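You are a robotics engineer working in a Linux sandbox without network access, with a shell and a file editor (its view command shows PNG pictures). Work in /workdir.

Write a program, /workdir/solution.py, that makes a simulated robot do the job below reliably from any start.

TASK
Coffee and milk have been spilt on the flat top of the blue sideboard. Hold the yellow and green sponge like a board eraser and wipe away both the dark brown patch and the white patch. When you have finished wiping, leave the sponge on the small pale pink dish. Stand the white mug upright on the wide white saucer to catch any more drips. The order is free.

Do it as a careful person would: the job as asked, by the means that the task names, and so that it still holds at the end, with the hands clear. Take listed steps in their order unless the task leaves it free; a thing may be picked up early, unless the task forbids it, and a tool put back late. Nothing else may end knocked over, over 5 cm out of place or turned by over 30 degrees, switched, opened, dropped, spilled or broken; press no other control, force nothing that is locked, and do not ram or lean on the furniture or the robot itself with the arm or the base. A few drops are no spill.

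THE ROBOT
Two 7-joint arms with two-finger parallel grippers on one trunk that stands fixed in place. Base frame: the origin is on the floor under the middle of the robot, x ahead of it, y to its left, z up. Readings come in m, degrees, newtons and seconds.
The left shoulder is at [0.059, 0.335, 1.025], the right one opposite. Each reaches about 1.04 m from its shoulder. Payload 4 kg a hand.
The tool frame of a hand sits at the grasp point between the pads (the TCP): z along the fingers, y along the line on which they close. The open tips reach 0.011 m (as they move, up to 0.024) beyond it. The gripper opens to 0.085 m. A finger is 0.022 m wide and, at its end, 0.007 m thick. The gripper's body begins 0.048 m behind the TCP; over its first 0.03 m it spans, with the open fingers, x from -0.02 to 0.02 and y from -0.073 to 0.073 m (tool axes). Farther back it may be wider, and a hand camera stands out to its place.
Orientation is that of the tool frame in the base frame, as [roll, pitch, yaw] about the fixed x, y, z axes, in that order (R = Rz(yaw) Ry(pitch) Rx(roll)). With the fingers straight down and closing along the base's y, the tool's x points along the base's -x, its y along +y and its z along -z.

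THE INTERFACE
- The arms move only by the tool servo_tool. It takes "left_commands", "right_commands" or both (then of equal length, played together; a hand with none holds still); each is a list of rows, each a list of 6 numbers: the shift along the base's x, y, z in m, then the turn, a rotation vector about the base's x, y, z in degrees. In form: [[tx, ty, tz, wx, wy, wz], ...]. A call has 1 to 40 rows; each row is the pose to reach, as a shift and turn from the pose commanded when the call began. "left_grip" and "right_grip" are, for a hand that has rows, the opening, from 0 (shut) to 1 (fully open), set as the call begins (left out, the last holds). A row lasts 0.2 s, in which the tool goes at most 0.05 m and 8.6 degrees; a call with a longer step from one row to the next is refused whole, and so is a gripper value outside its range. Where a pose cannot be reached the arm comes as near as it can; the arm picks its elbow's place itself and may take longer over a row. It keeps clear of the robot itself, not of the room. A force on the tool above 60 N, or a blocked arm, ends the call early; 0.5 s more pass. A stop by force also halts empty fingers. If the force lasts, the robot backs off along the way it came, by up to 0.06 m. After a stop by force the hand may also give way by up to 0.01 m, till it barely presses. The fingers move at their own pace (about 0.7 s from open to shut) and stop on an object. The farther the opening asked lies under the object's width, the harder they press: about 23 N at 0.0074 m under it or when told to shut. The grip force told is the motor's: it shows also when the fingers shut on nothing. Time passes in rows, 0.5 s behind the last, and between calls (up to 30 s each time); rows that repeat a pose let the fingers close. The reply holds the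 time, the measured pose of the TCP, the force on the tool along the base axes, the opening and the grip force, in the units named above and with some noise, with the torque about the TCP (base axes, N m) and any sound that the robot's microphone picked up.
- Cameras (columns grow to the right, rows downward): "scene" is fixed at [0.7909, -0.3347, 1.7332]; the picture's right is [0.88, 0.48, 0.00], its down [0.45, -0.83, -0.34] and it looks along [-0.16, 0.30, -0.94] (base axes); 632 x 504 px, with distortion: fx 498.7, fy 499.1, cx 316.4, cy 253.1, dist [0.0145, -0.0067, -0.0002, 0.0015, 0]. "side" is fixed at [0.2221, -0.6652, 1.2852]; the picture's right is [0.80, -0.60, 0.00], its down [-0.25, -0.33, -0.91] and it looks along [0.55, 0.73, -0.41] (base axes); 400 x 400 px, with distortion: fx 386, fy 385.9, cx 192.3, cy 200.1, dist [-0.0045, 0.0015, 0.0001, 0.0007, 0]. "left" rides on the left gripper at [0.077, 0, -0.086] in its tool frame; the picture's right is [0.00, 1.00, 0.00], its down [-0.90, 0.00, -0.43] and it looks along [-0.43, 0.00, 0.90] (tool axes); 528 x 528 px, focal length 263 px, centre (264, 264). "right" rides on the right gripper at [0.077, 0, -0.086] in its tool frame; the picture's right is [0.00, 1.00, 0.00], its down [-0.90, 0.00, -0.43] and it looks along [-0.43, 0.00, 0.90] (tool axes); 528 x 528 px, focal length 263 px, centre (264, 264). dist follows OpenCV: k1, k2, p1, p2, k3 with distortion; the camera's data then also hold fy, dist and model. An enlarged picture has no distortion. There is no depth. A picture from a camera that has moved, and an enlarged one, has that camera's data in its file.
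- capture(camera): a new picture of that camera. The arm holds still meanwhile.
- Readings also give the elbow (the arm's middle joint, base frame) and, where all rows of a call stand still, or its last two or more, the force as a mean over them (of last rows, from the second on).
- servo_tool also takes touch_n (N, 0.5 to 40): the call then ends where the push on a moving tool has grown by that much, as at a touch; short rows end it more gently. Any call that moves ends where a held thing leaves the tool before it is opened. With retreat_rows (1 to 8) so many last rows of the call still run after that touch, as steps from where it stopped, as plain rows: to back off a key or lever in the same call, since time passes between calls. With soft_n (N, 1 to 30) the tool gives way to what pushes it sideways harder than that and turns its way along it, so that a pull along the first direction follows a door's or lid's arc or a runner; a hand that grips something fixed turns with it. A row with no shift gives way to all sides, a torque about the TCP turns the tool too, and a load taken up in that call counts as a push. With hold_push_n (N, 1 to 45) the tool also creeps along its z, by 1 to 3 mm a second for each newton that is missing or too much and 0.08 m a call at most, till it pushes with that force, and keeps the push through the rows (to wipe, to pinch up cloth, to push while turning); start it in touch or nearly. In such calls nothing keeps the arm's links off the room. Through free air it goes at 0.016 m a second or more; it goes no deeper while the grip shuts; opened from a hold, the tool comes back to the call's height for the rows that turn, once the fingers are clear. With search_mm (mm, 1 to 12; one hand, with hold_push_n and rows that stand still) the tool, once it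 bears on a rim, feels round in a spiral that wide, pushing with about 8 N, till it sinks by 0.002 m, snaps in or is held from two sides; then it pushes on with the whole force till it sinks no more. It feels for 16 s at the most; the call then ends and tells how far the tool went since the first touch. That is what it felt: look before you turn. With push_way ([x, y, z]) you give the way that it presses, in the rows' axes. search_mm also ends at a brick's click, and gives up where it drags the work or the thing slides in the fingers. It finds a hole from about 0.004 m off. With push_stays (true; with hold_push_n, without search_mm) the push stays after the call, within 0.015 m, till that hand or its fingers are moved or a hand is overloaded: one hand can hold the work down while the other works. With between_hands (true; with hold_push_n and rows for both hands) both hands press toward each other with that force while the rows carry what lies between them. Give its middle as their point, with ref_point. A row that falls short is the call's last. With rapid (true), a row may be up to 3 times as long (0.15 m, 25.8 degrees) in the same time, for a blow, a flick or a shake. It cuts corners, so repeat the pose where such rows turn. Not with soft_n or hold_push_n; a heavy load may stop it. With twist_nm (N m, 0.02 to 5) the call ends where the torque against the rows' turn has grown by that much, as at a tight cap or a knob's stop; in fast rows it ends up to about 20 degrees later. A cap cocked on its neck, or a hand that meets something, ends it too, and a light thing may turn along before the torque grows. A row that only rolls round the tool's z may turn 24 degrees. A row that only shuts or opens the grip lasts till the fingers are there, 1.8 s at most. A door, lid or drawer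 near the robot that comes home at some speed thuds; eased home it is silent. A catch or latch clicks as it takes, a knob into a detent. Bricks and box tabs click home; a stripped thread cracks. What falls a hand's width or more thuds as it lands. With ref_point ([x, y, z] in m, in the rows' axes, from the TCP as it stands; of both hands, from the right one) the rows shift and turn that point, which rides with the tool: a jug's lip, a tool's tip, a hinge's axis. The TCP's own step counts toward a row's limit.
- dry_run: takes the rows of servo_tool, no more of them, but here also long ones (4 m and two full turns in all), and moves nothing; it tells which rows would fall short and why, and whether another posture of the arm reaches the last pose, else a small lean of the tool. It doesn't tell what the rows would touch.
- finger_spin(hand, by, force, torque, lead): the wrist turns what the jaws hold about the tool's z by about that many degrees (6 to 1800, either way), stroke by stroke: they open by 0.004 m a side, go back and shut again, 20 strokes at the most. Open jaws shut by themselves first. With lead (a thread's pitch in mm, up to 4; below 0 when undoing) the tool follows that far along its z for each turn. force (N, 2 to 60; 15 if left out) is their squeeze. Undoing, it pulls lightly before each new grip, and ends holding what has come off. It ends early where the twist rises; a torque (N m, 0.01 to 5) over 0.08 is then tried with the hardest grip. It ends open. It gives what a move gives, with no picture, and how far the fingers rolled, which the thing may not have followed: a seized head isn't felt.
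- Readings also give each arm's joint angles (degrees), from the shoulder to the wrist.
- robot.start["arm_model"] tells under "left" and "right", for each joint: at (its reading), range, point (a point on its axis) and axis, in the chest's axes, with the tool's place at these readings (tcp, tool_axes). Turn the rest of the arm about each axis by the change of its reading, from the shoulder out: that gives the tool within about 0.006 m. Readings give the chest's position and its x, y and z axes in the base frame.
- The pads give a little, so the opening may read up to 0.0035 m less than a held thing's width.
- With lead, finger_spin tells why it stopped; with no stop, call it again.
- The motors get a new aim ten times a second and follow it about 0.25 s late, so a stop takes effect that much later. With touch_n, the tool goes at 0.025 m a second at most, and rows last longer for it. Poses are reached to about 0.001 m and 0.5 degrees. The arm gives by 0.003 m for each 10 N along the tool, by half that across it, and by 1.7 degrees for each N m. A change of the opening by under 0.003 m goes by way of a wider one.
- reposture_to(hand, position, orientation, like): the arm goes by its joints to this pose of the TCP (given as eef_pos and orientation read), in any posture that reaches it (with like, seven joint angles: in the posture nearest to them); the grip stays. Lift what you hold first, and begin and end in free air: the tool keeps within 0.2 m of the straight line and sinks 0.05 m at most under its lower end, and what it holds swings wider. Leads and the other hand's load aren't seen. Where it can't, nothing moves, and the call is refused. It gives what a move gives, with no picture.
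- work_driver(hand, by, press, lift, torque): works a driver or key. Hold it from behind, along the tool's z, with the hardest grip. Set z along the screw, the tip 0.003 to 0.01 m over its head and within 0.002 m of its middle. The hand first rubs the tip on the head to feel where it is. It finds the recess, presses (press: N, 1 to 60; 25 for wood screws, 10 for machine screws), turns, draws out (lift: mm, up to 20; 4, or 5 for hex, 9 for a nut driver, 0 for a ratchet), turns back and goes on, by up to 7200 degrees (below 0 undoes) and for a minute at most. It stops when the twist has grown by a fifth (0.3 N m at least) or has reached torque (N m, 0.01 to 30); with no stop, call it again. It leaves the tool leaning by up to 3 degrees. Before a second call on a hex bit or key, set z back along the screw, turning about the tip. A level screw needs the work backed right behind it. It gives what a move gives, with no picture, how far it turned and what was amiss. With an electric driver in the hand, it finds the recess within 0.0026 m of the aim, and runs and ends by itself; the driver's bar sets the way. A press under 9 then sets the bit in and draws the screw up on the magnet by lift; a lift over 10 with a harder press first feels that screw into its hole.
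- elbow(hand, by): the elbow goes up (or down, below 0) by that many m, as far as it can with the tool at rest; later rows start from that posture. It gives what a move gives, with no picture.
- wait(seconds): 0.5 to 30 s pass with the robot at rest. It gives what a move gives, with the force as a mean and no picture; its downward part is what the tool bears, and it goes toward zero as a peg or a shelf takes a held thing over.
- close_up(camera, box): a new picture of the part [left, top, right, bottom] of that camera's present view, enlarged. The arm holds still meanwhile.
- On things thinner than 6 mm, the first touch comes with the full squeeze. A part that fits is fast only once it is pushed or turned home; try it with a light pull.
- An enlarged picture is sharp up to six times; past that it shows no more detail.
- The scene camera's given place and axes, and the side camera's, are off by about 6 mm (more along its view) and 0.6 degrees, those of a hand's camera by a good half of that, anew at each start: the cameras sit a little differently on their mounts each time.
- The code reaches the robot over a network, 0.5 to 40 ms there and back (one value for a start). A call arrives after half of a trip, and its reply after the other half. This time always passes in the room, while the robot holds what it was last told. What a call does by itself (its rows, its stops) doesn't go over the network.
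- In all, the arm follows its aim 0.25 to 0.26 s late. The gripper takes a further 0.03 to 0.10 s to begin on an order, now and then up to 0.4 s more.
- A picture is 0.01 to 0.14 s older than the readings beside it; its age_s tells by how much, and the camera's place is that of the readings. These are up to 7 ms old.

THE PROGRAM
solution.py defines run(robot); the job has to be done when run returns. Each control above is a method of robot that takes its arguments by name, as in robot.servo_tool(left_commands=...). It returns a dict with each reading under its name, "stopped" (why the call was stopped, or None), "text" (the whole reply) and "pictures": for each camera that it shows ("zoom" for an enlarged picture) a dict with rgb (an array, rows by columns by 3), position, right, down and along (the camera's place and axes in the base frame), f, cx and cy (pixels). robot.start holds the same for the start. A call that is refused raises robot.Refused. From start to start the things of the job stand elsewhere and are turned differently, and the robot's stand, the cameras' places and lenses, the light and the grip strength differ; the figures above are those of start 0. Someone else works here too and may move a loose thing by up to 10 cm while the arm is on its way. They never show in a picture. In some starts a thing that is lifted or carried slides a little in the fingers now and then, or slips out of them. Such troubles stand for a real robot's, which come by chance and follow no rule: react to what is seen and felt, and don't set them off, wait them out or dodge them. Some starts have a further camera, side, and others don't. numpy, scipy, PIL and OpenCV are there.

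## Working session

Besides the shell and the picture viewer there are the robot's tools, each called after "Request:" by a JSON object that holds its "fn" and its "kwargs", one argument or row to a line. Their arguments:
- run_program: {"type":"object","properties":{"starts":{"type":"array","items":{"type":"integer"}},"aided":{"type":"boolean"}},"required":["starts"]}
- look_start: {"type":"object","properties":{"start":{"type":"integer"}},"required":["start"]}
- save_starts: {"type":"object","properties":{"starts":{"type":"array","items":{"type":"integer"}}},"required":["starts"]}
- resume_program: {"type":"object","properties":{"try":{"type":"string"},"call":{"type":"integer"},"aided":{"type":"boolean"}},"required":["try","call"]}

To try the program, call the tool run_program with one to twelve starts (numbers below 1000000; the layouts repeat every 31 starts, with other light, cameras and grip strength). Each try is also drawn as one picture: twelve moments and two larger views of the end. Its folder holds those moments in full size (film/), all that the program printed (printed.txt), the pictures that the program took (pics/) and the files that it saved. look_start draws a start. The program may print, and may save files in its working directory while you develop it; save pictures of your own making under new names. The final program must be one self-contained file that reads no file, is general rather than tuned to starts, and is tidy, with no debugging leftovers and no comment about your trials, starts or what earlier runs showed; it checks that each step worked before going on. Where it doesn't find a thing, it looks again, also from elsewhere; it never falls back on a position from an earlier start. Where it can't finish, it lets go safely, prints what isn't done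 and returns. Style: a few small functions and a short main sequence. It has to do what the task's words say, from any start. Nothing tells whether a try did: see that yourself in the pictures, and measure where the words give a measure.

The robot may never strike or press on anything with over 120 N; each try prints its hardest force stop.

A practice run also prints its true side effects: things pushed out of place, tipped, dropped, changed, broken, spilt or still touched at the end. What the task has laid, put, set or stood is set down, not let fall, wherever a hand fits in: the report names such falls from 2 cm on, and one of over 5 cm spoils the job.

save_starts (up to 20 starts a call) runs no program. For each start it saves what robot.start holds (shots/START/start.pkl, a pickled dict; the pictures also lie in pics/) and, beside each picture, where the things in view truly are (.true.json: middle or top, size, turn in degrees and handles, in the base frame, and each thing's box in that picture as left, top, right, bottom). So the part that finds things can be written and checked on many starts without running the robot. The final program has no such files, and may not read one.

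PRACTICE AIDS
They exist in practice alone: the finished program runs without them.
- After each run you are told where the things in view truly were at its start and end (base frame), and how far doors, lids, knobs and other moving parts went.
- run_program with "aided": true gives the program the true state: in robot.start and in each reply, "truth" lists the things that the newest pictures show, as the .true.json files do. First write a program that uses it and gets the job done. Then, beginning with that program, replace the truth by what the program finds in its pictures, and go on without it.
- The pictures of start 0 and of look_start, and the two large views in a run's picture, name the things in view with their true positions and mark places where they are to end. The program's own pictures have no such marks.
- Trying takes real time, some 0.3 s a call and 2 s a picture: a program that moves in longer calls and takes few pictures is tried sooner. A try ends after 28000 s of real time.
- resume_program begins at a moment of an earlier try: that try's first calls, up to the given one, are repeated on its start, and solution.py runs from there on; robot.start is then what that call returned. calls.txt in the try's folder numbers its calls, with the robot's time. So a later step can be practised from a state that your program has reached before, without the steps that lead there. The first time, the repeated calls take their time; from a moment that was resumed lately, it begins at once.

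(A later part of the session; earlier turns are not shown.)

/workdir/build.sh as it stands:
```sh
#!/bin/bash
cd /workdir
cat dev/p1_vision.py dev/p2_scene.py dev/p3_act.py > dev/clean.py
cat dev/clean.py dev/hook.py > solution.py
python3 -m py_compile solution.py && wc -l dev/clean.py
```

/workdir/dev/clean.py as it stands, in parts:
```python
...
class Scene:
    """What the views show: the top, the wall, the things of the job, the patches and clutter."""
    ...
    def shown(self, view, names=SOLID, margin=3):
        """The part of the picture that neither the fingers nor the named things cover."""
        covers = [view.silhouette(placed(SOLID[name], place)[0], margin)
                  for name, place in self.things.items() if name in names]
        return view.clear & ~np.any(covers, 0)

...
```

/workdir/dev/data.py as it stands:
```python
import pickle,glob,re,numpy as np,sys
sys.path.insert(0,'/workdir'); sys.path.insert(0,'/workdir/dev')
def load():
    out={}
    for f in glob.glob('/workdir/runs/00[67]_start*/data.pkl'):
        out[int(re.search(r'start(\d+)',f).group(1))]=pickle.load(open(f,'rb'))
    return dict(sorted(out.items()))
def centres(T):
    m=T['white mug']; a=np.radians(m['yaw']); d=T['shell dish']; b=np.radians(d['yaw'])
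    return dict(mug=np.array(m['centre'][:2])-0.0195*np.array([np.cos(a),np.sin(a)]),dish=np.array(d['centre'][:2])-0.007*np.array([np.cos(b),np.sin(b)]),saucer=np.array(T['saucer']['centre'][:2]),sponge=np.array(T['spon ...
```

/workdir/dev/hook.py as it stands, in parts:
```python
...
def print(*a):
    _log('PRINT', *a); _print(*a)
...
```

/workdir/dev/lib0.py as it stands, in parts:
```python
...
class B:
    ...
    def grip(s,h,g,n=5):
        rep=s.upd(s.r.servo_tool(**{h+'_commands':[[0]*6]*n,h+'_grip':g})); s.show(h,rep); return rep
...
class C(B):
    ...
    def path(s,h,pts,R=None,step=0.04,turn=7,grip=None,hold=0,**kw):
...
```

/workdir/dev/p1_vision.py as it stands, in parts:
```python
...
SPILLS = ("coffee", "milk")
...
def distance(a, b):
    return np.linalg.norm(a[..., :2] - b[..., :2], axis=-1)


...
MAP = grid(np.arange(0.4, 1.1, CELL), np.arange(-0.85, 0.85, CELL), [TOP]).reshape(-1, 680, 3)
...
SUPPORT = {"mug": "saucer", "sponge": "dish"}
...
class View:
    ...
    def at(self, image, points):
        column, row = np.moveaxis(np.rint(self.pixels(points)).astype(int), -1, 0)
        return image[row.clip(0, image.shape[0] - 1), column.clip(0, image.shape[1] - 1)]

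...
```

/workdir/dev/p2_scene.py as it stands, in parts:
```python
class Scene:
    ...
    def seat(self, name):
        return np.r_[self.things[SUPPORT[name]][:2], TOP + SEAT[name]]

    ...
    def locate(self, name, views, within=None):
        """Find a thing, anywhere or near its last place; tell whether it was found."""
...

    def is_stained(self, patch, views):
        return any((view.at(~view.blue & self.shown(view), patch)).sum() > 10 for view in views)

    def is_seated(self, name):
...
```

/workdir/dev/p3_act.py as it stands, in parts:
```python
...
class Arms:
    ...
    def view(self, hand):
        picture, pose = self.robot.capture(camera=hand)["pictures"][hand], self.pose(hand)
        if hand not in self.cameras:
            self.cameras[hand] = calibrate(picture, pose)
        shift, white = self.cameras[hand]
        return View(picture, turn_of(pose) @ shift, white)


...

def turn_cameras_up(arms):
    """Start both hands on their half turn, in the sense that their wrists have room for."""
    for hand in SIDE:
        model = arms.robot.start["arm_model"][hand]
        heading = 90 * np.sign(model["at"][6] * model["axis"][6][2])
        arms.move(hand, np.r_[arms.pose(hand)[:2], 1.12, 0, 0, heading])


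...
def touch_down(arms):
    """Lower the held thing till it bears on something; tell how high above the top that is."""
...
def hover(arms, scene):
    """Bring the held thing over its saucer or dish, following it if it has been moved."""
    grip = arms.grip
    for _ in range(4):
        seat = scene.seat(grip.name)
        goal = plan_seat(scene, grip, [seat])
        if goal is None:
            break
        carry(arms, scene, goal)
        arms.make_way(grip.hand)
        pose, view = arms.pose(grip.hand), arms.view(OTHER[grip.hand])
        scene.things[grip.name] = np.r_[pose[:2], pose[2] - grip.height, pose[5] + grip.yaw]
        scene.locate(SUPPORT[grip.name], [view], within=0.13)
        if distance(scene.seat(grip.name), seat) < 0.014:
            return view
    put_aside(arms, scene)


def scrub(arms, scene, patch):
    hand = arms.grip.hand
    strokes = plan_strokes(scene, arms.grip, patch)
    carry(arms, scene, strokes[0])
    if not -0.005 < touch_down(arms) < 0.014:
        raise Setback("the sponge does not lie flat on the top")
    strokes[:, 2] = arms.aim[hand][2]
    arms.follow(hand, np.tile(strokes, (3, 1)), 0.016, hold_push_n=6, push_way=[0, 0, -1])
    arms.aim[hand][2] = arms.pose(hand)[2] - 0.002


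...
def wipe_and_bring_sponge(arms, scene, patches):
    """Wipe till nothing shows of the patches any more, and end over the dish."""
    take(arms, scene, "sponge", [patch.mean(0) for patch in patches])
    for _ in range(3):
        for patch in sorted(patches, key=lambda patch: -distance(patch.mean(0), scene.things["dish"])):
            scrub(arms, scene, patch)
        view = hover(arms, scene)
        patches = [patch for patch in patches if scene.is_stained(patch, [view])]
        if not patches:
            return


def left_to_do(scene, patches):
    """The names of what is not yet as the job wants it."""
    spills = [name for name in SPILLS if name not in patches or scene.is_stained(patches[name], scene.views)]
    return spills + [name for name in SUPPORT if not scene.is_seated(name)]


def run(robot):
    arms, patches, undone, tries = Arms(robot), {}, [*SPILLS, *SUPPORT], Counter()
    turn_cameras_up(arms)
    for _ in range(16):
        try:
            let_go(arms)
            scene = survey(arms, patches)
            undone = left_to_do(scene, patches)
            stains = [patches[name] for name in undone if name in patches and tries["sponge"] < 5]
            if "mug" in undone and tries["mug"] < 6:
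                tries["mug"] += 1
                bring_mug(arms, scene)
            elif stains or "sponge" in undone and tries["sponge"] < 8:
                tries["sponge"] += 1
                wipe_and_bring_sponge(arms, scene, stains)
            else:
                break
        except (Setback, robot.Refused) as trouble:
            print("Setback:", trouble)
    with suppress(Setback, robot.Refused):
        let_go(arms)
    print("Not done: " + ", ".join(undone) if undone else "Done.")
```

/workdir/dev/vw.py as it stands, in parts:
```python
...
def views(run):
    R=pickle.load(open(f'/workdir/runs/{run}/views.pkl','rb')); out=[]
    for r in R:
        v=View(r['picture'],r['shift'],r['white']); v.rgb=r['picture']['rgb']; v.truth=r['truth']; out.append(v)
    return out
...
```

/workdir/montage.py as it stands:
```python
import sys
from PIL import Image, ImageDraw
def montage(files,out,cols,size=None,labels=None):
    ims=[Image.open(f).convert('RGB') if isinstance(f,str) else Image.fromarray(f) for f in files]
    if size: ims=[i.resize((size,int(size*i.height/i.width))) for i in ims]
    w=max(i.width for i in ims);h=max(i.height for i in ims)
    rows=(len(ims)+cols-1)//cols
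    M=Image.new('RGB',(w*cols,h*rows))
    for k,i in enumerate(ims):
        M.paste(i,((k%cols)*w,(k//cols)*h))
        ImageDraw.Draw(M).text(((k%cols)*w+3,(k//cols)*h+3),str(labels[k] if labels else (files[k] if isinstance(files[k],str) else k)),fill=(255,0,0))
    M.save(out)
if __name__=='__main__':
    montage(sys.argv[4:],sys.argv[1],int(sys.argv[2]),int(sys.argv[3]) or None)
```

```bash
cd /workdir && cat dev/hook.py && cat dev/summ.py && cat dev/vw.py && cat dev/t_scene.py && ls runs | tail -40
```

```text
# ======== development hook
import pickle as _pk, time as _tm, traceback as _tb
_run = run
_LOG = []
_VIEWS = []
_TRUTH = {}
def _log(*a):
    _LOG.append(' '.join(str(x) for x in a))
class _Spy:
    def __init__(s, r): s.r = r; s.start = r.start; s.Refused = r.Refused; s.n = 0
    def __getattr__(s, name):
        def call(**kw):
            rep = getattr(s.r, name)(**kw); s.n += 1
            for t in rep.get('truth') or []: _TRUTH[t['name']] = t
            if name == 'servo_tool':
                h = 'left' if 'left_commands' in kw else 'right'
                _log('  #%d' % s.n, 't', rep['clock'], h[0], len(kw[h + '_commands']), {k: v for k, v in kw.items() if 'commands' not in k} or '', rep[h + '_eef_pos'], rep[h + '_orientation'], 'F', rep[h + '_contact_force'], 'T', rep[h + '_ft_torque'], 'w', rep[h + '_gripper_width'], rep[h + '_grip_force'], rep['stopped'] or '', [l for l in rep['text'].split('\n') if 'sound' in l.lower() or 'heard' in l.lower()] or '')
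            elif name == 'dry_run': _log('  #%d' % s.n, 'dry', rep['text'][:200].replace('\n', ' '))
            else: _log('  #%d' % s.n, name, kw)
            return rep
        return call
def _wrap(name, show=lambda r, a: ''):
    f = globals()[name]
    def g(*a, **k):
        _log('>', name); t = _tm.process_time(); r = f(*a, **k); _log('<', name, '%.1fs' % (_tm.process_time() - t), show(r, a)); return r
    globals()[name] = g
np.set_printoptions(precision=3, suppress=True, linewidth=250)
for _n in ('plan_grasp', 'plan_seat', 'plan_carry', 'plan_strokes', 'left_to_do', 'touch_down'): _wrap(_n, lambda r, a: str(r).replace('\n', ''))
for _n in ('take', 'hover', 'scrub', 'let_go', 'put_aside'): _wrap(_n)
_wrap('survey', lambda r, a: (r.things, [(n, p.mean(0)[:2], len(p)) for n, p in r.patches.items()]))
_loc = Scene.locate
def _locate(s, name, views, *a, **k):
    r = _loc(s, name, views, *a, **k); _log('    locate', name, r, s.things.get(name)); return r
Scene.locate = _locate
_fr, _fs = find_round, find_sponge
def find_round(view, name, *a):
    r = _fr(view, name, *a); _log('      ', name, r[0], '%.2f' % r[1]); return r
def find_sponge(view):
    r = _fs(view); _log('       sponge', r[0], '%.2f' % r[1]); return r
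_V = View
class View(_V):
    def __init__(s, picture, shift=0.0, white=0.0):
        _V.__init__(s, picture, shift, white)
        if np.ndim(shift): _VIEWS.append(dict(picture=picture, shift=shift, white=white, truth=dict(_TRUTH))); _log('    view', len(_VIEWS) - 1, ' '.join(k[-4:] + str(v['centre'] + ([v['yaw'], v['tilt']] if 'yaw' in v else [])).replace(' ', '') for k, v in _TRUTH.items() if 'drawer' not in k))
_print = print
def print(*a):
    _log('PRINT', *a); _print(*a)
def run(robot):
    try: _run(_Spy(robot))
    except Exception: _log(_tb.format_exc()); _print(_tb.format_exc())
    finally:
        open('log.txt', 'w').write('\n'.join(_LOG)); _pk.dump(_VIEWS, open('views.pkl', 'wb'))
import sys,re,glob,ast; sys.path.insert(0,'/workdir/dev')
from vw import *
def num(s): return np.array(ast.literal_eval(s),float)
def body(T):
    m=T['white mug']; a=np.radians(m['yaw']); d=T['shell dish']; b=np.radians(d['yaw'])
    return dict(mug=np.array(m['centre'][:2])-0.0195*np.array([np.cos(a),np.sin(a)]),dish=np.array(d['centre'][:2])-0.007*np.array([np.cos(b),np.sin(b)]),saucer=np.array(T['saucer']['centre'][:2]),sponge=np.array(T['sponge']['centre'][:2]))
if __name__=='__main__':
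  ims=[];lab=[]
  runs=sorted((r for p in sys.argv[1:] for r in glob.glob(f'/workdir/runs/{p}*')),key=lambda r:(r.split('/')[-1][:3],int(r.split('start')[1])))
  for r in runs:
    name=r.split('/')[-1]; L=open(r+'/log.txt').read().split('\n'); V=views(name); txt=name
    if V[-1].truth:
        c=body(V[-1].truth); txt+=' mug %.0f(t%s) sp %.0f'%(distance(c['mug'],c['saucer'])*1e3,V[-1].truth['white mug']['tilt'],distance(c['sponge'],c['dish'])*1e3)
    big=[];snd=[]
    for l in L:
        m=re.match(r'\s+#(\d+) t .*? F (\[.*?\]) T (\[.*?\]) w (\S+) (\S+)',l)
        if m:
            F=num(m[2])
            if 'hold_push' not in l and 'stopped' not in l and np.linalg.norm(F)>(6.5 if '_grip' in l else 4.2): big.append('#%s%s'%(m[1],F.tolist()))
            if 'hold_push' in l and np.linalg.norm(F)>11: big.append('#%s%s'%(m[1],F.tolist()))
            if "['" in l: snd.append('#'+m[1]+l[l.index("['"):][:80])
    txt+=' td '+' '.join('%.0f'%(float(l.split()[-1])*1e3) for l in L if l.startswith('< touch_down'))
    txt+=' lift '+' '.join('%.3f'%float(l.split('[[')[1].split()[2]) for l in L if l.startswith('< plan_carry'))
    txt+=' grasp '+' '.join(re.sub(r"\s|array|[\(\)\[\]']",'',l.split('s (')[1]).replace('.,',',') for l in [l for l in L if l.startswith('< plan_grasp')][1::2])
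    txt+=' dryfail %d'%sum('dry' in l and 'every row' not in l for l in L)
    print(txt,big or '',snd or '',[l[6:].replace('Setback: ','')[:60] for l in L if l.startswith('PRINT') and 'Done.' not in l] or '')
    p=[l for l in L if l.startswith('< survey')][0]; m=re.findall(r"'(?:coffee|milk)', array\((\[.*?\])\)",p); P=np.mean([num(x) for x in m],0)
    ims.append(crop(V[-2],[P[0]+.06,P[1]-.02,.8],.2,380)); lab.append(name)
  montage(ims,'/workdir/m0.png',5,None,lab)
import sys,pickle; sys.path.insert(0,'/workdir'); sys.path.insert(0,'/workdir/dev')
from clean import *
from montage import montage
np.set_printoptions(precision=3,suppress=True,linewidth=220)
def views(run):
    R=pickle.load(open(f'/workdir/runs/{run}/views.pkl','rb')); out=[]
    for r in R:
        v=View(r['picture'],r['shift'],r['white']); v.rgb=r['picture']['rgb']; v.truth=r['truth']; out.append(v)
    return out
def crop(v,P,r,size=400):
    u=v.pixels(np.array(P,float)); k=v.focal*r/np.linalg.norm(np.array(P)-v.origin)
    M=np.array([[size/(2*k),0,-(u[0]-k)*size/(2*k)],[0,size/(2*k),-(u[1]-k)*size/(2*k)]])
    return cv2.warpAffine(v.rgb,M,(size,size),flags=cv2.INTER_CUBIC)
if __name__=='__main__':
    V=views(sys.argv[1]); ids=[int(a) for a in sys.argv[2:]] or range(len(V))
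    montage([V[i].rgb for i in ids],'/workdir/m0.png',4 if len(ids)<=12 else 6,None if len(ids)<=3 else (420 if len(ids)<=12 else 300),list(ids))
import sys,time; sys.path.insert(0,'/workdir/dev')
from data import *
exec(open('/workdir/dev/p1_vision.py').read()+open('/workdir/dev/p2_scene.py').read())
np.set_printoptions(precision=3,suppress=True,linewidth=220)
D=load()
def mk(s):
    cal={}
    for k in('sl','sr'):
        p=D[s][k]; pose=p['pose']*[1,1,1,1,-1,1]-[0,0,0,180,0,0]; cal[p['hand']]=calibrate(p,pose)
    out={}
    for k,p in D[s].items():
        pose=p['pose']*[1,1,1,1,-1,1]-[0,0,0,180,0,0]; sh,w=cal[p['hand']]; out[k]=View(p,turn_of(pose)@sh,w)
    return out
if __name__=='__main__':
  from montage import montage
  ims=[]
  for s in D:
    VV=mk(s); t=time.time(); sc=Scene([VV['sl'],VV['sr']]); T=D[s]['sr']['truth']; c=centres(T)
    print(s,'wall %.3f'%sc.wall,{n:round(float(distance(p,c[n])*1000),1) for n,p in sc.things.items()},'yaw',(sc.things['mug'][3]-T['white mug']['yaw']+180)%360-180,[(np.round(p.mean(0)[:2],3).tolist(),round(len(p)*CELL**2*1e4)) for p in sc.patches.values()],list(sc.patches),len(sc.clutter),'%.1f'%(time.time()-t))
    im=np.zeros(MAP.shape,np.uint8); im[sc.inset>0]=(40,60,120)
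    def dot(P,col):
        i=np.rint((P[:,:2]-MAP[0,0,:2])/CELL).astype(int); im[i[:,0],i[:,1]]=col
    for p in sc.patches.values(): dot(p,(255,255,0))
    dot(sc.clutter,(255,0,0))
    for n,p in sc.things.items(): dot(placed(SOLID[n],p)[0],(255,255,255))
    b=T.get('tissue box')
    if b: dot(placed(grid(np.linspace(-.5,.5,40)*b['size'][0],[-b['size'][1]/2,b['size'][1]/2],[0]),np.r_[b['centre'],b['yaw']])[0],(0,255,0))
    ims.append(im[::-1,::-1].copy())
  montage(ims,'/workdir/m0.png',3,None,list(D))
006_start1
006_start10
006_start2
006_start3
006_start4
006_start5
006_start9
007_start0
007_start11
007_start12
007_start13
007_start14
007_start16
007_start17
007_start18
007_start19
007_start6
007_start7
007_start8
008_start0
008_start11
009_start0
009_start1
009_start11
009_start2
009_start5
009_start9
010_start1
010_start10
010_start12
010_start17
010_start3
010_start4
010_start6
010_start7
010_start8
010_start9
011_start31
011_start42
011_start44
```

```bash
cd /workdir && ./build.sh && cat > dev/t_res.py <<'EOF'
import sys,glob; sys.path.insert(0,'/workdir/dev')
from vw import *
def stats(v,sc,patch):
    sh=v.at(sc.shown(v),patch)
    if sh.sum()<20: return 'hidden'
    near=np.concatenate([patch+[dx,dy,0] for dx,dy in ((.02,0),(-.02,0),(0,.02),(0,-.02))])
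    ok=v.at(sc.shown(v)&v.blue,near)
    b=np.median(v.at(v.blueness,near)[ok])
    d=(b-v.at(v.blueness,patch)[sh])/b
    return '%3d n%3d b%.2f '%(sh.sum(),(v.at(~v.blue,patch)&sh).sum(),b)+' '.join('%3d'%(d>t).sum() for t in (.1,.15,.2,.3))
for r in sorted(glob.glob('/workdir/runs/011*')):
    name=r.split('/')[-1]; V=views(name); P=pickle.load(open(r+'/patches.pkl','rb'))
    sc=Scene(V[:2]); print(name,type(P),len(V))
    for i in range(len(V)-6,len(V)-3):
        print('  ',i,[stats(V[i],sc,p) for p in (P.values() if isinstance(P,dict) else P)])
for r in sorted(glob.glob('/workdir/runs/010*')):
    name=r.split('/')[-1]; V=views(name); P=Scene(V[:2]).patches; sc=Scene(V[-2:]); print(name)
    for i in (-3,-2,-1): print('  ',i,[stats(V[i],sc,p) for p in P.values()])
EOF
python3 dev/t_res.py
```

```text
695 dev/clean.py
011_start31 <class 'dict'> 10
   4 ['434 n  0 b0.41   0   0   0   0', '511 n  0 b0.42   0   0   0   0']
   5 ['434 n  0 b0.46   0   0   0   0', '511 n  0 b0.44   0   0   0   0']
   6 ['434 n  0 b0.47   0   0   0   0', '511 n  0 b0.44   0   0   0   0']
011_start42 <class 'dict'> 10
   4 ['403 n  0 b0.40   0   0   0   0', '433 n  0 b0.44   0   0   0   0']
   5 ['403 n  0 b0.44   0   0   0   0', '433 n  0 b0.45   0   0   0   0']
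   6 ['403 n  0 b0.44   0   0   0   0', '433 n  0 b0.45   0   0   0   0']
011_start44 <class 'dict'> 10
   4 ['441 n  0 b0.40   0   0   0   0', '506 n  0 b0.42   0   0   0   0']
   5 ['441 n  0 b0.46   0   0   0   0', '506 n  0 b0.44   0   0   0   0']
   6 ['441 n  0 b0.46   0   0   0   0', '506 n  0 b0.44   0   0   0   0']
010_start1
   -3 ['387 n  0 b0.44   0   0   0   0', '475 n  0 b0.43   0   0   0   0']
   -2 ['387 n  0 b0.47   0   0   0   0', '475 n  0 b0.44   0   0   0   0']
   -1 ['387 n  0 b0.44   0   0   0   0', '475 n  0 b0.43   0   0   0   0']
010_start10
   -3 ['429 n  0 b0.44   0   0   0   0', '500 n  0 b0.44   0   0   0   0']
   -2 ['429 n  0 b0.46   0   0   0   0', '500 n  0 b0.44   0   0   0   0']
   -1 ['429 n  0 b0.44   0   0   0   0', '500 n  0 b0.43   0   0   0   0']
010_start12
   -3 ['431 n  0 b0.46   0   0   0   0', '488 n  0 b0.45   0   0   0   0']
   -2 ['431 n  0 b0.46   0   0   0   0', '488 n  0 b0.45   0   0   0   0']
   -1 ['431 n  0 b0.45   0   0   0   0', '488 n  0 b0.44   0   0   0   0']
010_start17
   -3 ['422 n  0 b0.47   0   0   0   0', '485 n  0 b0.45   0   0   0   0']
   -2 ['422 n  0 b0.48   0   0   0   0', '485 n  0 b0.45   0   0   0   0']
   -1 ['422 n  0 b0.46   0   0   0   0', '485 n  0 b0.44   0   0   0   0']
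010_start3
   -3 ['401 n  0 b0.48   0   0   0   0', '449 n  0 b0.44   0   0   0   0']
   -2 ['401 n  0 b0.47   0   0   0   0', '449 n  0 b0.45   0   0   0   0']
   -1 ['401 n  0 b0.45   0   0   0   0', '449 n  0 b0.43   0   0   0   0']
010_start4
   -3 ['414 n  0 b0.45   0   0   0   0', '449 n  0 b0.44   0   0   0   0']
   -2 ['414 n  0 b0.47   0   0   0   0', '449 n  0 b0.44   0   0   0   0']
   -1 ['414 n  0 b0.44   0   0   0   0', '449 n  0 b0.43   0   0   0   0']
010_start6
   -3 ['467 n  0 b0.43   0   0   0   0', '477 n  0 b0.43   0   0   0   0']
   -2 ['467 n  0 b0.46   0   0   0   0', '477 n  0 b0.44   0   0   0   0']
   -1 ['467 n  0 b0.45   0   0   0   0', '477 n  0 b0.44   0   0   0   0']
010_start7
   -3 ['469 n  0 b0.44   0   0   0   0', '543 n  0 b0.45   0   0   0   0']
   -2 ['469 n  0 b0.45   0   0   0   0', '543 n  0 b0.45   0   0   0   0']
   -1 ['469 n  0 b0.44   0   0   0   0', '543 n  0 b0.44   0   0   0   0']
010_start8
   -3 ['433 n  0 b0.43   0   0   0   0', '488 n  0 b0.45   0   0   0   0']
   -2 ['433 n  0 b0.46   0   0   0   0', '488 n  0 b0.45   0   0   0   0']
   -1 ['433 n  0 b0.44   0   0   0   0', '488 n  0 b0.44   0   0   0   0']
010_start9
   -3 ['422 n  0 b0.43   0   0   0   0', '447 n  0 b0.45   0   0   0   0']
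   -2 ['422 n  0 b0.46   0   0   0   0', '447 n  0 b0.46   0   0   0   0']
   -1 ['422 n  0 b0.43   0   0   0   0', '447 n  0 b0.44   0   0   0   0']
```

```bash
cd /workdir && sed -i 's/for dx,dy in ((.02,0),(-.02,0),(0,.02),(0,-.02))/for dx,dy in ((.05,.05),(-.05,.05),(.05,-.05),(-.05,-.05))/; s/for t in (.1,.15,.2,.3)/for t in (.06,.08,.1,.12,.15,.2)/' dev/t_res.py && python3 dev/t_res.py
```

```text
011_start31 <class 'dict'> 10
   4 ['434 n  0 b0.46 434 430 385 233  15   0', '511 n  0 b0.45 442 246  26   1   0   0']
   5 ['434 n  0 b0.46   0   0   0   0   0   0', '511 n  0 b0.45  14   0   0   0   0   0']
   6 ['434 n  0 b0.46   0   0   0   0   0   0', '511 n  0 b0.45  24   4   1   0   0   0']
011_start42 <class 'dict'> 10
   4 ['403 n  0 b0.45 400 398 374 279  91   0', '433 n  0 b0.46  90  15   0   0   0   0']
   5 ['403 n  0 b0.45   0   0   0   0   0   0', '433 n  0 b0.46   0   0   0   0   0   0']
   6 ['403 n  0 b0.45   0   0   0   0   0   0', '433 n  0 b0.46   2   0   0   0   0   0']
011_start44 <class 'dict'> 10
   4 ['441 n  0 b0.46 440 437 400 311  85   0', '506 n  0 b0.45 444 284  73   2   0   0']
   5 ['441 n  0 b0.45   0   0   0   0   0   0', '506 n  0 b0.45   5   0   0   0   0   0']
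   6 ['441 n  0 b0.45   0   0   0   0   0   0', '506 n  0 b0.45   1   0   0   0   0   0']
010_start1
   -3 ['387 n  0 b0.45  34   4   0   0   0   0', '475 n  0 b0.44   8   2   0   0   0   0']
   -2 ['387 n  0 b0.46   0   0   0   0   0   0', '475 n  0 b0.45  28   4   0   0   0   0']
   -1 ['387 n  0 b0.44   0   0   0   0   0   0', '475 n  0 b0.44   2   0   0   0   0   0']
010_start10
   -3 ['429 n  0 b0.45   6   0   0   0   0   0', '500 n  0 b0.44   2   0   0   0   0   0']
   -2 ['429 n  0 b0.46   0   0   0   0   0   0', '500 n  0 b0.45   4   0   0   0   0   0']
   -1 ['429 n  0 b0.43   0   0   0   0   0   0', '500 n  0 b0.44   0   0   0   0   0   0']
010_start12
   -3 ['431 n  0 b0.46   0   0   0   0   0   0', '488 n  0 b0.45   0   0   0   0   0   0']
   -2 ['431 n  0 b0.46   0   0   0   0   0   0', '488 n  0 b0.46   6   0   0   0   0   0']
   -1 ['431 n  0 b0.45   0   0   0   0   0   0', '488 n  0 b0.45  13   2   0   0   0   0']
010_start17
   -3 ['422 n  0 b0.48   0   0   0   0   0   0', '485 n  0 b0.46  10   2   0   0   0   0']
   -2 ['422 n  0 b0.48   0   0   0   0   0   0', '485 n  0 b0.46   7   0   0   0   0   0']
   -1 ['422 n  0 b0.46   0   0   0   0   0   0', '485 n  0 b0.45  15   4   0   0   0   0']
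010_start3
   -3 ['401 n  0 b0.48   1   0   0   0   0   0', '449 n  0 b0.45  13   0   0   0   0   0']
   -2 ['401 n  0 b0.48  31   0   0   0   0   0', '449 n  0 b0.46   4   0   0   0   0   0']
   -1 ['401 n  0 b0.45  16   1   0   0   0   0', '449 n  0 b0.44   6   0   0   0   0   0']
010_start4
   -3 ['414 n  0 b0.46   0   0   0   0   0   0', '449 n  0 b0.45   4   0   0   0   0   0']
   -2 ['414 n  0 b0.46   0   0   0   0   0   0', '449 n  0 b0.45   1   0   0   0   0   0']
   -1 ['414 n  0 b0.44   0   0   0   0   0   0', '449 n  0 b0.44   8   2   0   0   0   0']
010_start6
   -3 ['467 n  0 b0.44  80  12   0   0   0   0', '477 n  0 b0.44   0   0   0   0   0   0']
   -2 ['467 n  0 b0.46   3   0   0   0   0   0', '477 n  0 b0.45   3   0   0   0   0   0']
   -1 ['467 n  0 b0.44   0   0   0   0   0   0', '477 n  0 b0.44   1   0   0   0   0   0']
010_start7
   -3 ['469 n  0 b0.45  39   4   0   0   0   0', '543 n  0 b0.45   2   0   0   0   0   0']
   -2 ['469 n  0 b0.45   0   0   0   0   0   0', '543 n  0 b0.45   2   0   0   0   0   0']
   -1 ['469 n  0 b0.44   0   0   0   0   0   0', '543 n  0 b0.45   0   0   0   0   0   0']
010_start8
   -3 ['433 n  0 b0.44  20   2   0   0   0   0', '488 n  0 b0.45   1   0   0   0   0   0']
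   -2 ['433 n  0 b0.46   0   0   0   0   0   0', '488 n  0 b0.46   0   0   0   0   0   0']
   -1 ['433 n  0 b0.44   0   0   0   0   0   0', '488 n  0 b0.45   3   0   0   0   0   0']
010_start9
   -3 ['422 n  0 b0.44  28   2   0   0   0   0', '447 n  0 b0.45   1   0   0   0   0   0']
   -2 ['422 n  0 b0.46   0   0   0   0   0   0', '447 n  0 b0.46   4   0   0   0   0   0']
   -1 ['422 n  0 b0.43   0   0   0   0   0   0', '447 n  0 b0.44   0   0   0   0   0   0']
```

```bash
cd /workdir && python3 - <<'EOF'
import re
p='dev/p2_scene.py'; s=open(p).read()
s=s.replace('''    def is_stained(self, patch, views):
        return any((view.at(~view.blue & self.shown(view), patch)).sum() > 10 for view in views)
''','''    def is_stained(self, patch, view):
        """Whether any of the patch looks less blue than the top around it, even as a thin film."""
        shown = self.shown(view)
        around = MAP[distance(MAP, patch.mean(0)) < 0.085]
        clean = view.at(view.blueness, around)[view.at(shown & view.blue, around)]
        limit = 0.89 * np.median(clean) if len(clean) else 0
        return view.at(shown & (view.blueness < limit), patch).sum() > 12
''')
open(p,'w').write(s)
p='dev/p3_act.py'; s=open(p).read()
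s=s.replace('''        scene.locate(SUPPORT[grip.name], [view], within=0.13)
        if distance(scene.seat(grip.name), seat) < 0.014:
            return view
''','''        scene.locate(SUPPORT[grip.name], [view], within=0.13)
        if distance(scene.seat(grip.name), seat) < 0.02:
            scene.things[SUPPORT[grip.name]][:2] = seat[:2]
            return view
''')
s=s.replace("if not -0.005 < touch_down(arms) < 0.014:","if not -0.005 < touch_down(arms) < 0.017:")
s=s.replace("if scene.is_stained(patch, [view])]","if scene.is_stained(patch, view)]")
s=s.replace('''    spills = [name for name in SPILLS if name not in patches or scene.is_stained(patches[name], scene.views)]
''','''    spills = [name for name in SPILLS if name not in patches
              or any(scene.is_stained(patches[name], view) for view in scene.views)]
''')
s=s.replace('''    turn_cameras_up(arms)
    for _ in range(16):''','''    with suppress(Setback, robot.Refused):
        turn_cameras_up(arms)
    for _ in range(16):''')
open(p,'w').write(s)
EOF
./build.sh && cat > dev/t_res.py <<'EOF'
import sys,glob; sys.path.insert(0,'/workdir/dev')
from vw import *
for r in sorted(glob.glob('/workdir/runs/011*')):
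    name=r.split('/')[-1]; V=views(name); P=pickle.load(open(r+'/patches.pkl','rb'))
    sc=Scene(V[:2]); print(name,[[int(sc.is_stained(p,V[i])) for p in P.values()] for i in (0,1,4,5,6,7,8,9)])
for r in sorted(glob.glob('/workdir/runs/010*')):
    name=r.split('/')[-1]; V=views(name); P=Scene(V[:2]).patches; sc=Scene(V[-2:])
    print(name,[[int(sc.is_stained(p,V[i])) for p in P.values()] for i in (-3,-2,-1)])
EOF
python3 dev/t_res.py
```

```text
703 dev/clean.py
011_start31 [[1, 1], [1, 1], [1, 0], [0, 0], [0, 0], [0, 0], [0, 0], [0, 0]]
011_start42 [[1, 1], [1, 1], [1, 0], [0, 0], [0, 0], [0, 0], [0, 0], [0, 0]]
011_start44 [[1, 1], [1, 1], [1, 0], [0, 0], [0, 0], [0, 0], [0, 0], [0, 0]]
010_start1 [[0, 0], [0, 0], [0, 0]]
010_start10 [[0, 0], [0, 0], [0, 0]]
010_start12 [[0, 0], [0, 0], [0, 0]]
010_start17 [[0, 0], [0, 0], [0, 0]]
010_start3 [[0, 0], [0, 0], [0, 0]]
010_start4 [[0, 0], [0, 0], [0, 0]]
010_start6 [[0, 0], [0, 0], [0, 0]]
010_start7 [[0, 0], [0, 0], [0, 0]]
010_start8 [[0, 0], [0, 0], [0, 0]]
010_start9 [[0, 0], [0, 0], [0, 0]]
```

Request:
{"fn": "run_program", "kwargs": {
  "starts": [44,45,46,47,49,50,62,64,67,73,94,102],
  "aided": true
}}

```text
start 44: the program ran to its end; ended at 154 s after 60 calls; force stops 0; side effects: none; picture: runs/012_start44/film.png
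truly, at the start (base frame, m): sponge middle [0.72, -0.362, 0.816]; shell dish middle [0.89, -0.302, 0.814], turned 28.0 degrees; white mug middle [0.929, 0.14, 0.849], turned -45.0 degrees; saucer middle [0.92, -0.034, 0.81], turned 4.0 degrees; tissue box middle [0.779, 0.402, 0.836], turned -72.0 degrees
truly, at the end (base frame, m): sponge middle [0.884, -0.305, 0.842]; shell dish middle [0.89, -0.302, 0.814], turned 28.0 degrees; white mug middle [0.933, -0.049, 0.855], turned -50.0 degrees; saucer middle [0.92, -0.034, 0.81], turned 4.0 degrees; tissue box middle [0.779, 0.402, 0.836], turned -72.0 degrees
truly, parts that move: top wrapping sideboard drawer slides from 0 (shut) to 308 (open) mm: 0 at the start, 0 to 0 on the way, 0 at the end; right wrapping sideboard door turns from 0 (shut) to 108 (open) degrees: 0 at the start, 0 to 0 on the way, 0 at the end; middle wrapping sideboard drawer slides from 0 (shut) to 308 (open) mm: 0 at the start, 0 to 0 on the way, 0 at the end
Done.

start 45: the program ran to its end; ended at 167 s after 70 calls; force stops 0; side effects: none; picture: runs/012_start45/film.png
truly, at the start (base frame, m): sponge middle [0.653, -0.474, 0.816]; shell dish middle [0.657, -0.27, 0.814], turned -30.0 degrees; white mug middle [0.818, 0.088, 0.849], turned -154.0 degrees; saucer middle [0.849, -0.114, 0.81], turned -77.0 degrees; tissue box middle [0.729, 0.351, 0.836], turned -72.0 degrees
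truly, at the end (base frame, m): sponge middle [0.65, -0.268, 0.842]; shell dish middle [0.657, -0.27, 0.814], turned -30.0 degrees; white mug middle [0.836, -0.111, 0.856], turned -154.0 degrees; saucer middle [0.849, -0.114, 0.81], turned -77.0 degrees; tissue box middle [0.729, 0.351, 0.836], turned -72.0 degrees
Done.

start 46: the program ran to its end; ended at 161 s after 63 calls; force stops 0; side effects: none; picture: runs/012_start46/film.png
truly, at the start (base frame, m): sponge middle [0.575, -0.158, 0.816]; shell dish middle [0.745, -0.439, 0.814], turned -155.0 degrees; white mug middle [0.889, 0.216, 0.849], turned 76.0 degrees; saucer middle [0.838, -0.057, 0.81], turned -82.0 degrees
truly, at the end (base frame, m): sponge middle [0.754, -0.442, 0.842]; shell dish middle [0.745, -0.439, 0.814], turned -155.0 degrees; white mug middle [0.847, -0.044, 0.855], turned 60.0 degrees; saucer middle [0.838, -0.057, 0.81], turned -82.0 degrees; tissue box middle [0.729, 0.401, 0.836], turned -72.0 degrees
truly, parts that move: top wrapping sideboard drawer slides from 0 (shut) to 308 (open) mm: 0 at the start, 0 to 0 on the way, 0 at the end
Done.

start 47: the program ran to its end; ended at 147 s after 59 calls; force stops 0; side effects: none; picture: runs/012_start47/film.png
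truly, at the start (base frame, m): sponge middle [0.574, -0.165, 0.816]; shell dish middle [0.717, -0.34, 0.814], turned 56.0 degrees; white mug middle [0.884, 0.172, 0.849], turned -15.0 degrees; saucer middle [0.832, -0.009, 0.81], turned 29.0 degrees
truly, at the end (base frame, m): sponge middle [0.712, -0.345, 0.842]; shell dish middle [0.717, -0.34, 0.814], turned 56.0 degrees; white mug middle [0.849, -0.015, 0.855], turned -20.0 degrees; saucer middle [0.832, -0.009, 0.81], turned 29.0 degrees; tissue box middle [0.729, 0.401, 0.836], turned -72.0 degrees
truly, parts that move: top wrapping sideboard drawer slides from 0 (shut) to 308 (open) mm: 0 at the start, 0 to 0 on the way, 0 at the end; middle wrapping sideboard drawer slides from 0 (shut) to 308 (open) mm: 0 at the start, 0 to 0 on the way, 0 at the end
Done.

start 49: the program ran to its end; ended at 157 s after 61 calls; force stops 0; side effects: none; picture: runs/012_start49/film.png
truly, at the start (base frame, m): sponge middle [0.65, -0.326, 0.816]; shell dish middle [0.842, -0.251, 0.814], turned 32.0 degrees; white mug middle [0.849, 0.111, 0.849], turned -11.0 degrees; saucer middle [0.83, -0.03, 0.81], turned 180.0 degrees
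truly, at the end (base frame, m): sponge middle [0.839, -0.252, 0.842]; shell dish middle [0.842, -0.251, 0.814], turned 32.0 degrees; white mug middle [0.847, -0.04, 0.855], turned -26.0 degrees; saucer middle [0.83, -0.03, 0.81], turned 180.0 degrees; tissue box middle [0.729, 0.401, 0.836], turned -72.0 degrees
Done.

start 50: the program ran to its end; ended at 200 s after 94 calls; force stops 0; side effects: none; picture: runs/012_start50/film.png
truly, at the start (base frame, m): sponge middle [0.598, -0.187, 0.816]; shell dish middle [0.785, -0.241, 0.814], turned -3.0 degrees; white mug middle [0.901, 0.354, 0.849], turned 116.0 degrees; saucer middle [0.85, 0.084, 0.81], turned -167.0 degrees
truly, at the end (base frame, m): sponge middle [0.783, -0.244, 0.842]; shell dish middle [0.785, -0.241, 0.814], turned -3.0 degrees; white mug middle [0.853, 0.099, 0.855], turned 108.0 degrees; saucer middle [0.85, 0.084, 0.81], turned -167.0 degrees; tissue box middle [0.729, 0.402, 0.836], turned -72.0 degrees
Setback: the mug is no longer where it was
Setback: the mug is not in the fingers
Done.

start 62: the program ran to its end; ended at 159 s after 61 calls; force stops 0; side effects: none; picture: runs/012_start62/film.png
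truly, at the start (base frame, m): sponge middle [0.684, -0.175, 0.816]; shell dish middle [0.831, -0.313, 0.814], turned 166.0 degrees; white mug middle [0.842, 0.133, 0.849], turned 102.0 degrees; saucer middle [0.851, -0.111, 0.81], turned 156.0 degrees; tissue box middle [0.729, 0.401, 0.836], turned -72.0 degrees
truly, at the end (base frame, m): sponge middle [0.841, -0.316, 0.842]; shell dish middle [0.831, -0.313, 0.814], turned 166.0 degrees; white mug middle [0.861, -0.096, 0.855], turned 62.0 degrees; saucer middle [0.851, -0.111, 0.81], turned 156.0 degrees; tissue box middle [0.729, 0.401, 0.836], turned -72.0 degrees
truly, parts that move: top wrapping sideboard drawer slides from 0 (shut) to 308 (open) mm: 0 at the start, 0 to 0 on the way, 0 at the end
Done.

start 64: the program ran to its end; ended at 147 s after 58 calls; force stops 0; side effects: none; picture: runs/012_start64/film.png
truly, at the start (base frame, m): sponge middle [0.654, -0.171, 0.816]; shell dish middle [0.658, -0.302, 0.814], turned 31.0 degrees; white mug middle [0.885, 0.322, 0.849], turned -84.0 degrees; saucer middle [0.83, 0.073, 0.81], turned -8.0 degrees
truly, at the end (base frame, m): sponge middle [0.65, -0.309, 0.842]; shell dish middle [0.658, -0.302, 0.814], turned 31.0 degrees; white mug middle [0.84, 0.053, 0.855], turned -64.0 degrees; saucer middle [0.83, 0.073, 0.81], turned -8.0 degrees; tissue box middle [0.729, 0.401, 0.836], turned -72.0 degrees
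Done.

start 67: the program ran to its end; ended at 156 s after 63 calls; force stops 0; side effects: none; picture: runs/012_start67/film.png
truly, at the start (base frame, m): sponge middle [0.665, -0.257, 0.816]; shell dish middle [0.853, -0.124, 0.814], turned 162.0 degrees; white mug middle [0.838, 0.247, 0.849], turned 32.0 degrees; saucer middle [0.835, 0.075, 0.81], turned 89.0 degrees
truly, at the end (base frame, m): sponge middle [0.865, -0.126, 0.842]; shell dish middle [0.853, -0.124, 0.814], turned 162.0 degrees; white mug middle [0.856, 0.073, 0.855], turned -3.0 degrees; saucer middle [0.835, 0.075, 0.81], turned 88.0 degrees; tissue box middle [0.729, 0.452, 0.836], turned -72.0 degrees
truly, parts that move: top wrapping sideboard drawer slides from 0 (shut) to 308 (open) mm: 0 at the start, 0 to 0 on the way, 0 at the end; right wrapping sideboard door turns from 0 (shut) to 108 (open) degrees: 0 at the start, 0 to 0 on the way, 0 at the end; middle wrapping sideboard drawer slides from 0 (shut) to 308 (open) mm: 0 at the start, 0 to 0 on the way, 0 at the end
Done.

start 73: the program ran to its end; ended at 149 s after 62 calls; force stops 0; side effects: none; picture: runs/012_start73/film.png
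truly, at the start (base frame, m): sponge middle [0.85, -0.135, 0.816]; shell dish middle [0.795, -0.315, 0.814], turned 60.0 degrees; white mug middle [0.818, 0.248, 0.849], turned 178.0 degrees; saucer middle [0.893, 0.063, 0.81], turned -40.0 degrees; tissue box middle [0.779, 0.452, 0.836], turned -72.0 degrees
truly, at the end (base frame, m): sponge middle [0.791, -0.321, 0.842]; shell dish middle [0.795, -0.315, 0.814], turned 60.0 degrees; white mug middle [0.875, 0.068, 0.855], turned 169.0 degrees; saucer middle [0.893, 0.063, 0.81], turned -40.0 degrees
truly, parts that move: top wrapping sideboard drawer slides from 0 (shut) to 308 (open) mm: 0 at the start, 0 to 0 on the way, 0 at the end
Done.

start 94: the program ran to its end; ended at 175 s after 76 calls; force stops 0; side effects: none; picture: runs/012_start94/film.png
truly, at the start (base frame, m): sponge middle [0.652, -0.166, 0.816]; shell dish middle [0.654, -0.341, 0.814], turned 163.0 degrees; white mug middle [0.884, 0.168, 0.849], turned 137.0 degrees; saucer middle [0.83, -0.065, 0.81], turned 113.0 degrees
truly, at the end (base frame, m): sponge middle [0.661, -0.347, 0.842]; shell dish middle [0.654, -0.341, 0.814], turned 163.0 degrees; white mug middle [0.817, -0.058, 0.855], turned 137.0 degrees; saucer middle [0.83, -0.065, 0.81], turned 113.0 degrees; tissue box middle [0.729, 0.401, 0.836], turned -72.0 degrees
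truly, parts that move: top wrapping sideboard drawer slides from 0 (shut) to 308 (open) mm: 0 at the start, 0 to 0 on the way, 0 at the end
Setback: the mug is no longer where it was
Done.

start 102: the program ran to its end; ended at 154 s after 61 calls; force stops 0; side effects: none; picture: runs/012_start102/film.png
truly, at the start (base frame, m): sponge middle [0.588, -0.314, 0.816]; shell dish middle [0.872, -0.34, 0.814], turned 19.0 degrees; white mug middle [0.904, 0.402, 0.849], turned 106.0 degrees; saucer middle [0.835, 0.142, 0.81], turned -126.0 degrees
truly, at the end (base frame, m): sponge middle [0.863, -0.343, 0.842]; shell dish middle [0.872, -0.34, 0.814], turned 19.0 degrees; white mug middle [0.829, 0.158, 0.855], turned 111.0 degrees; saucer middle [0.835, 0.142, 0.81], turned -126.0 degrees; tissue box middle [0.729, 0.451, 0.836], turned -72.0 degrees
truly, parts that move: top wrapping sideboard drawer slides from 0 (shut) to 308 (open) mm: 0 at the start, 0 to 0 on the way, 0 at the end; right wrapping sideboard door turns from 0 (shut) to 108 (open) degrees: 0 at the start, 0 to 0 on the way, 0 at the end; middle wrapping sideboard drawer slides from 0 (shut) to 308 (open) mm: 0 at the start, 0 to 0 on the way, 0 at the end
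Done.
```

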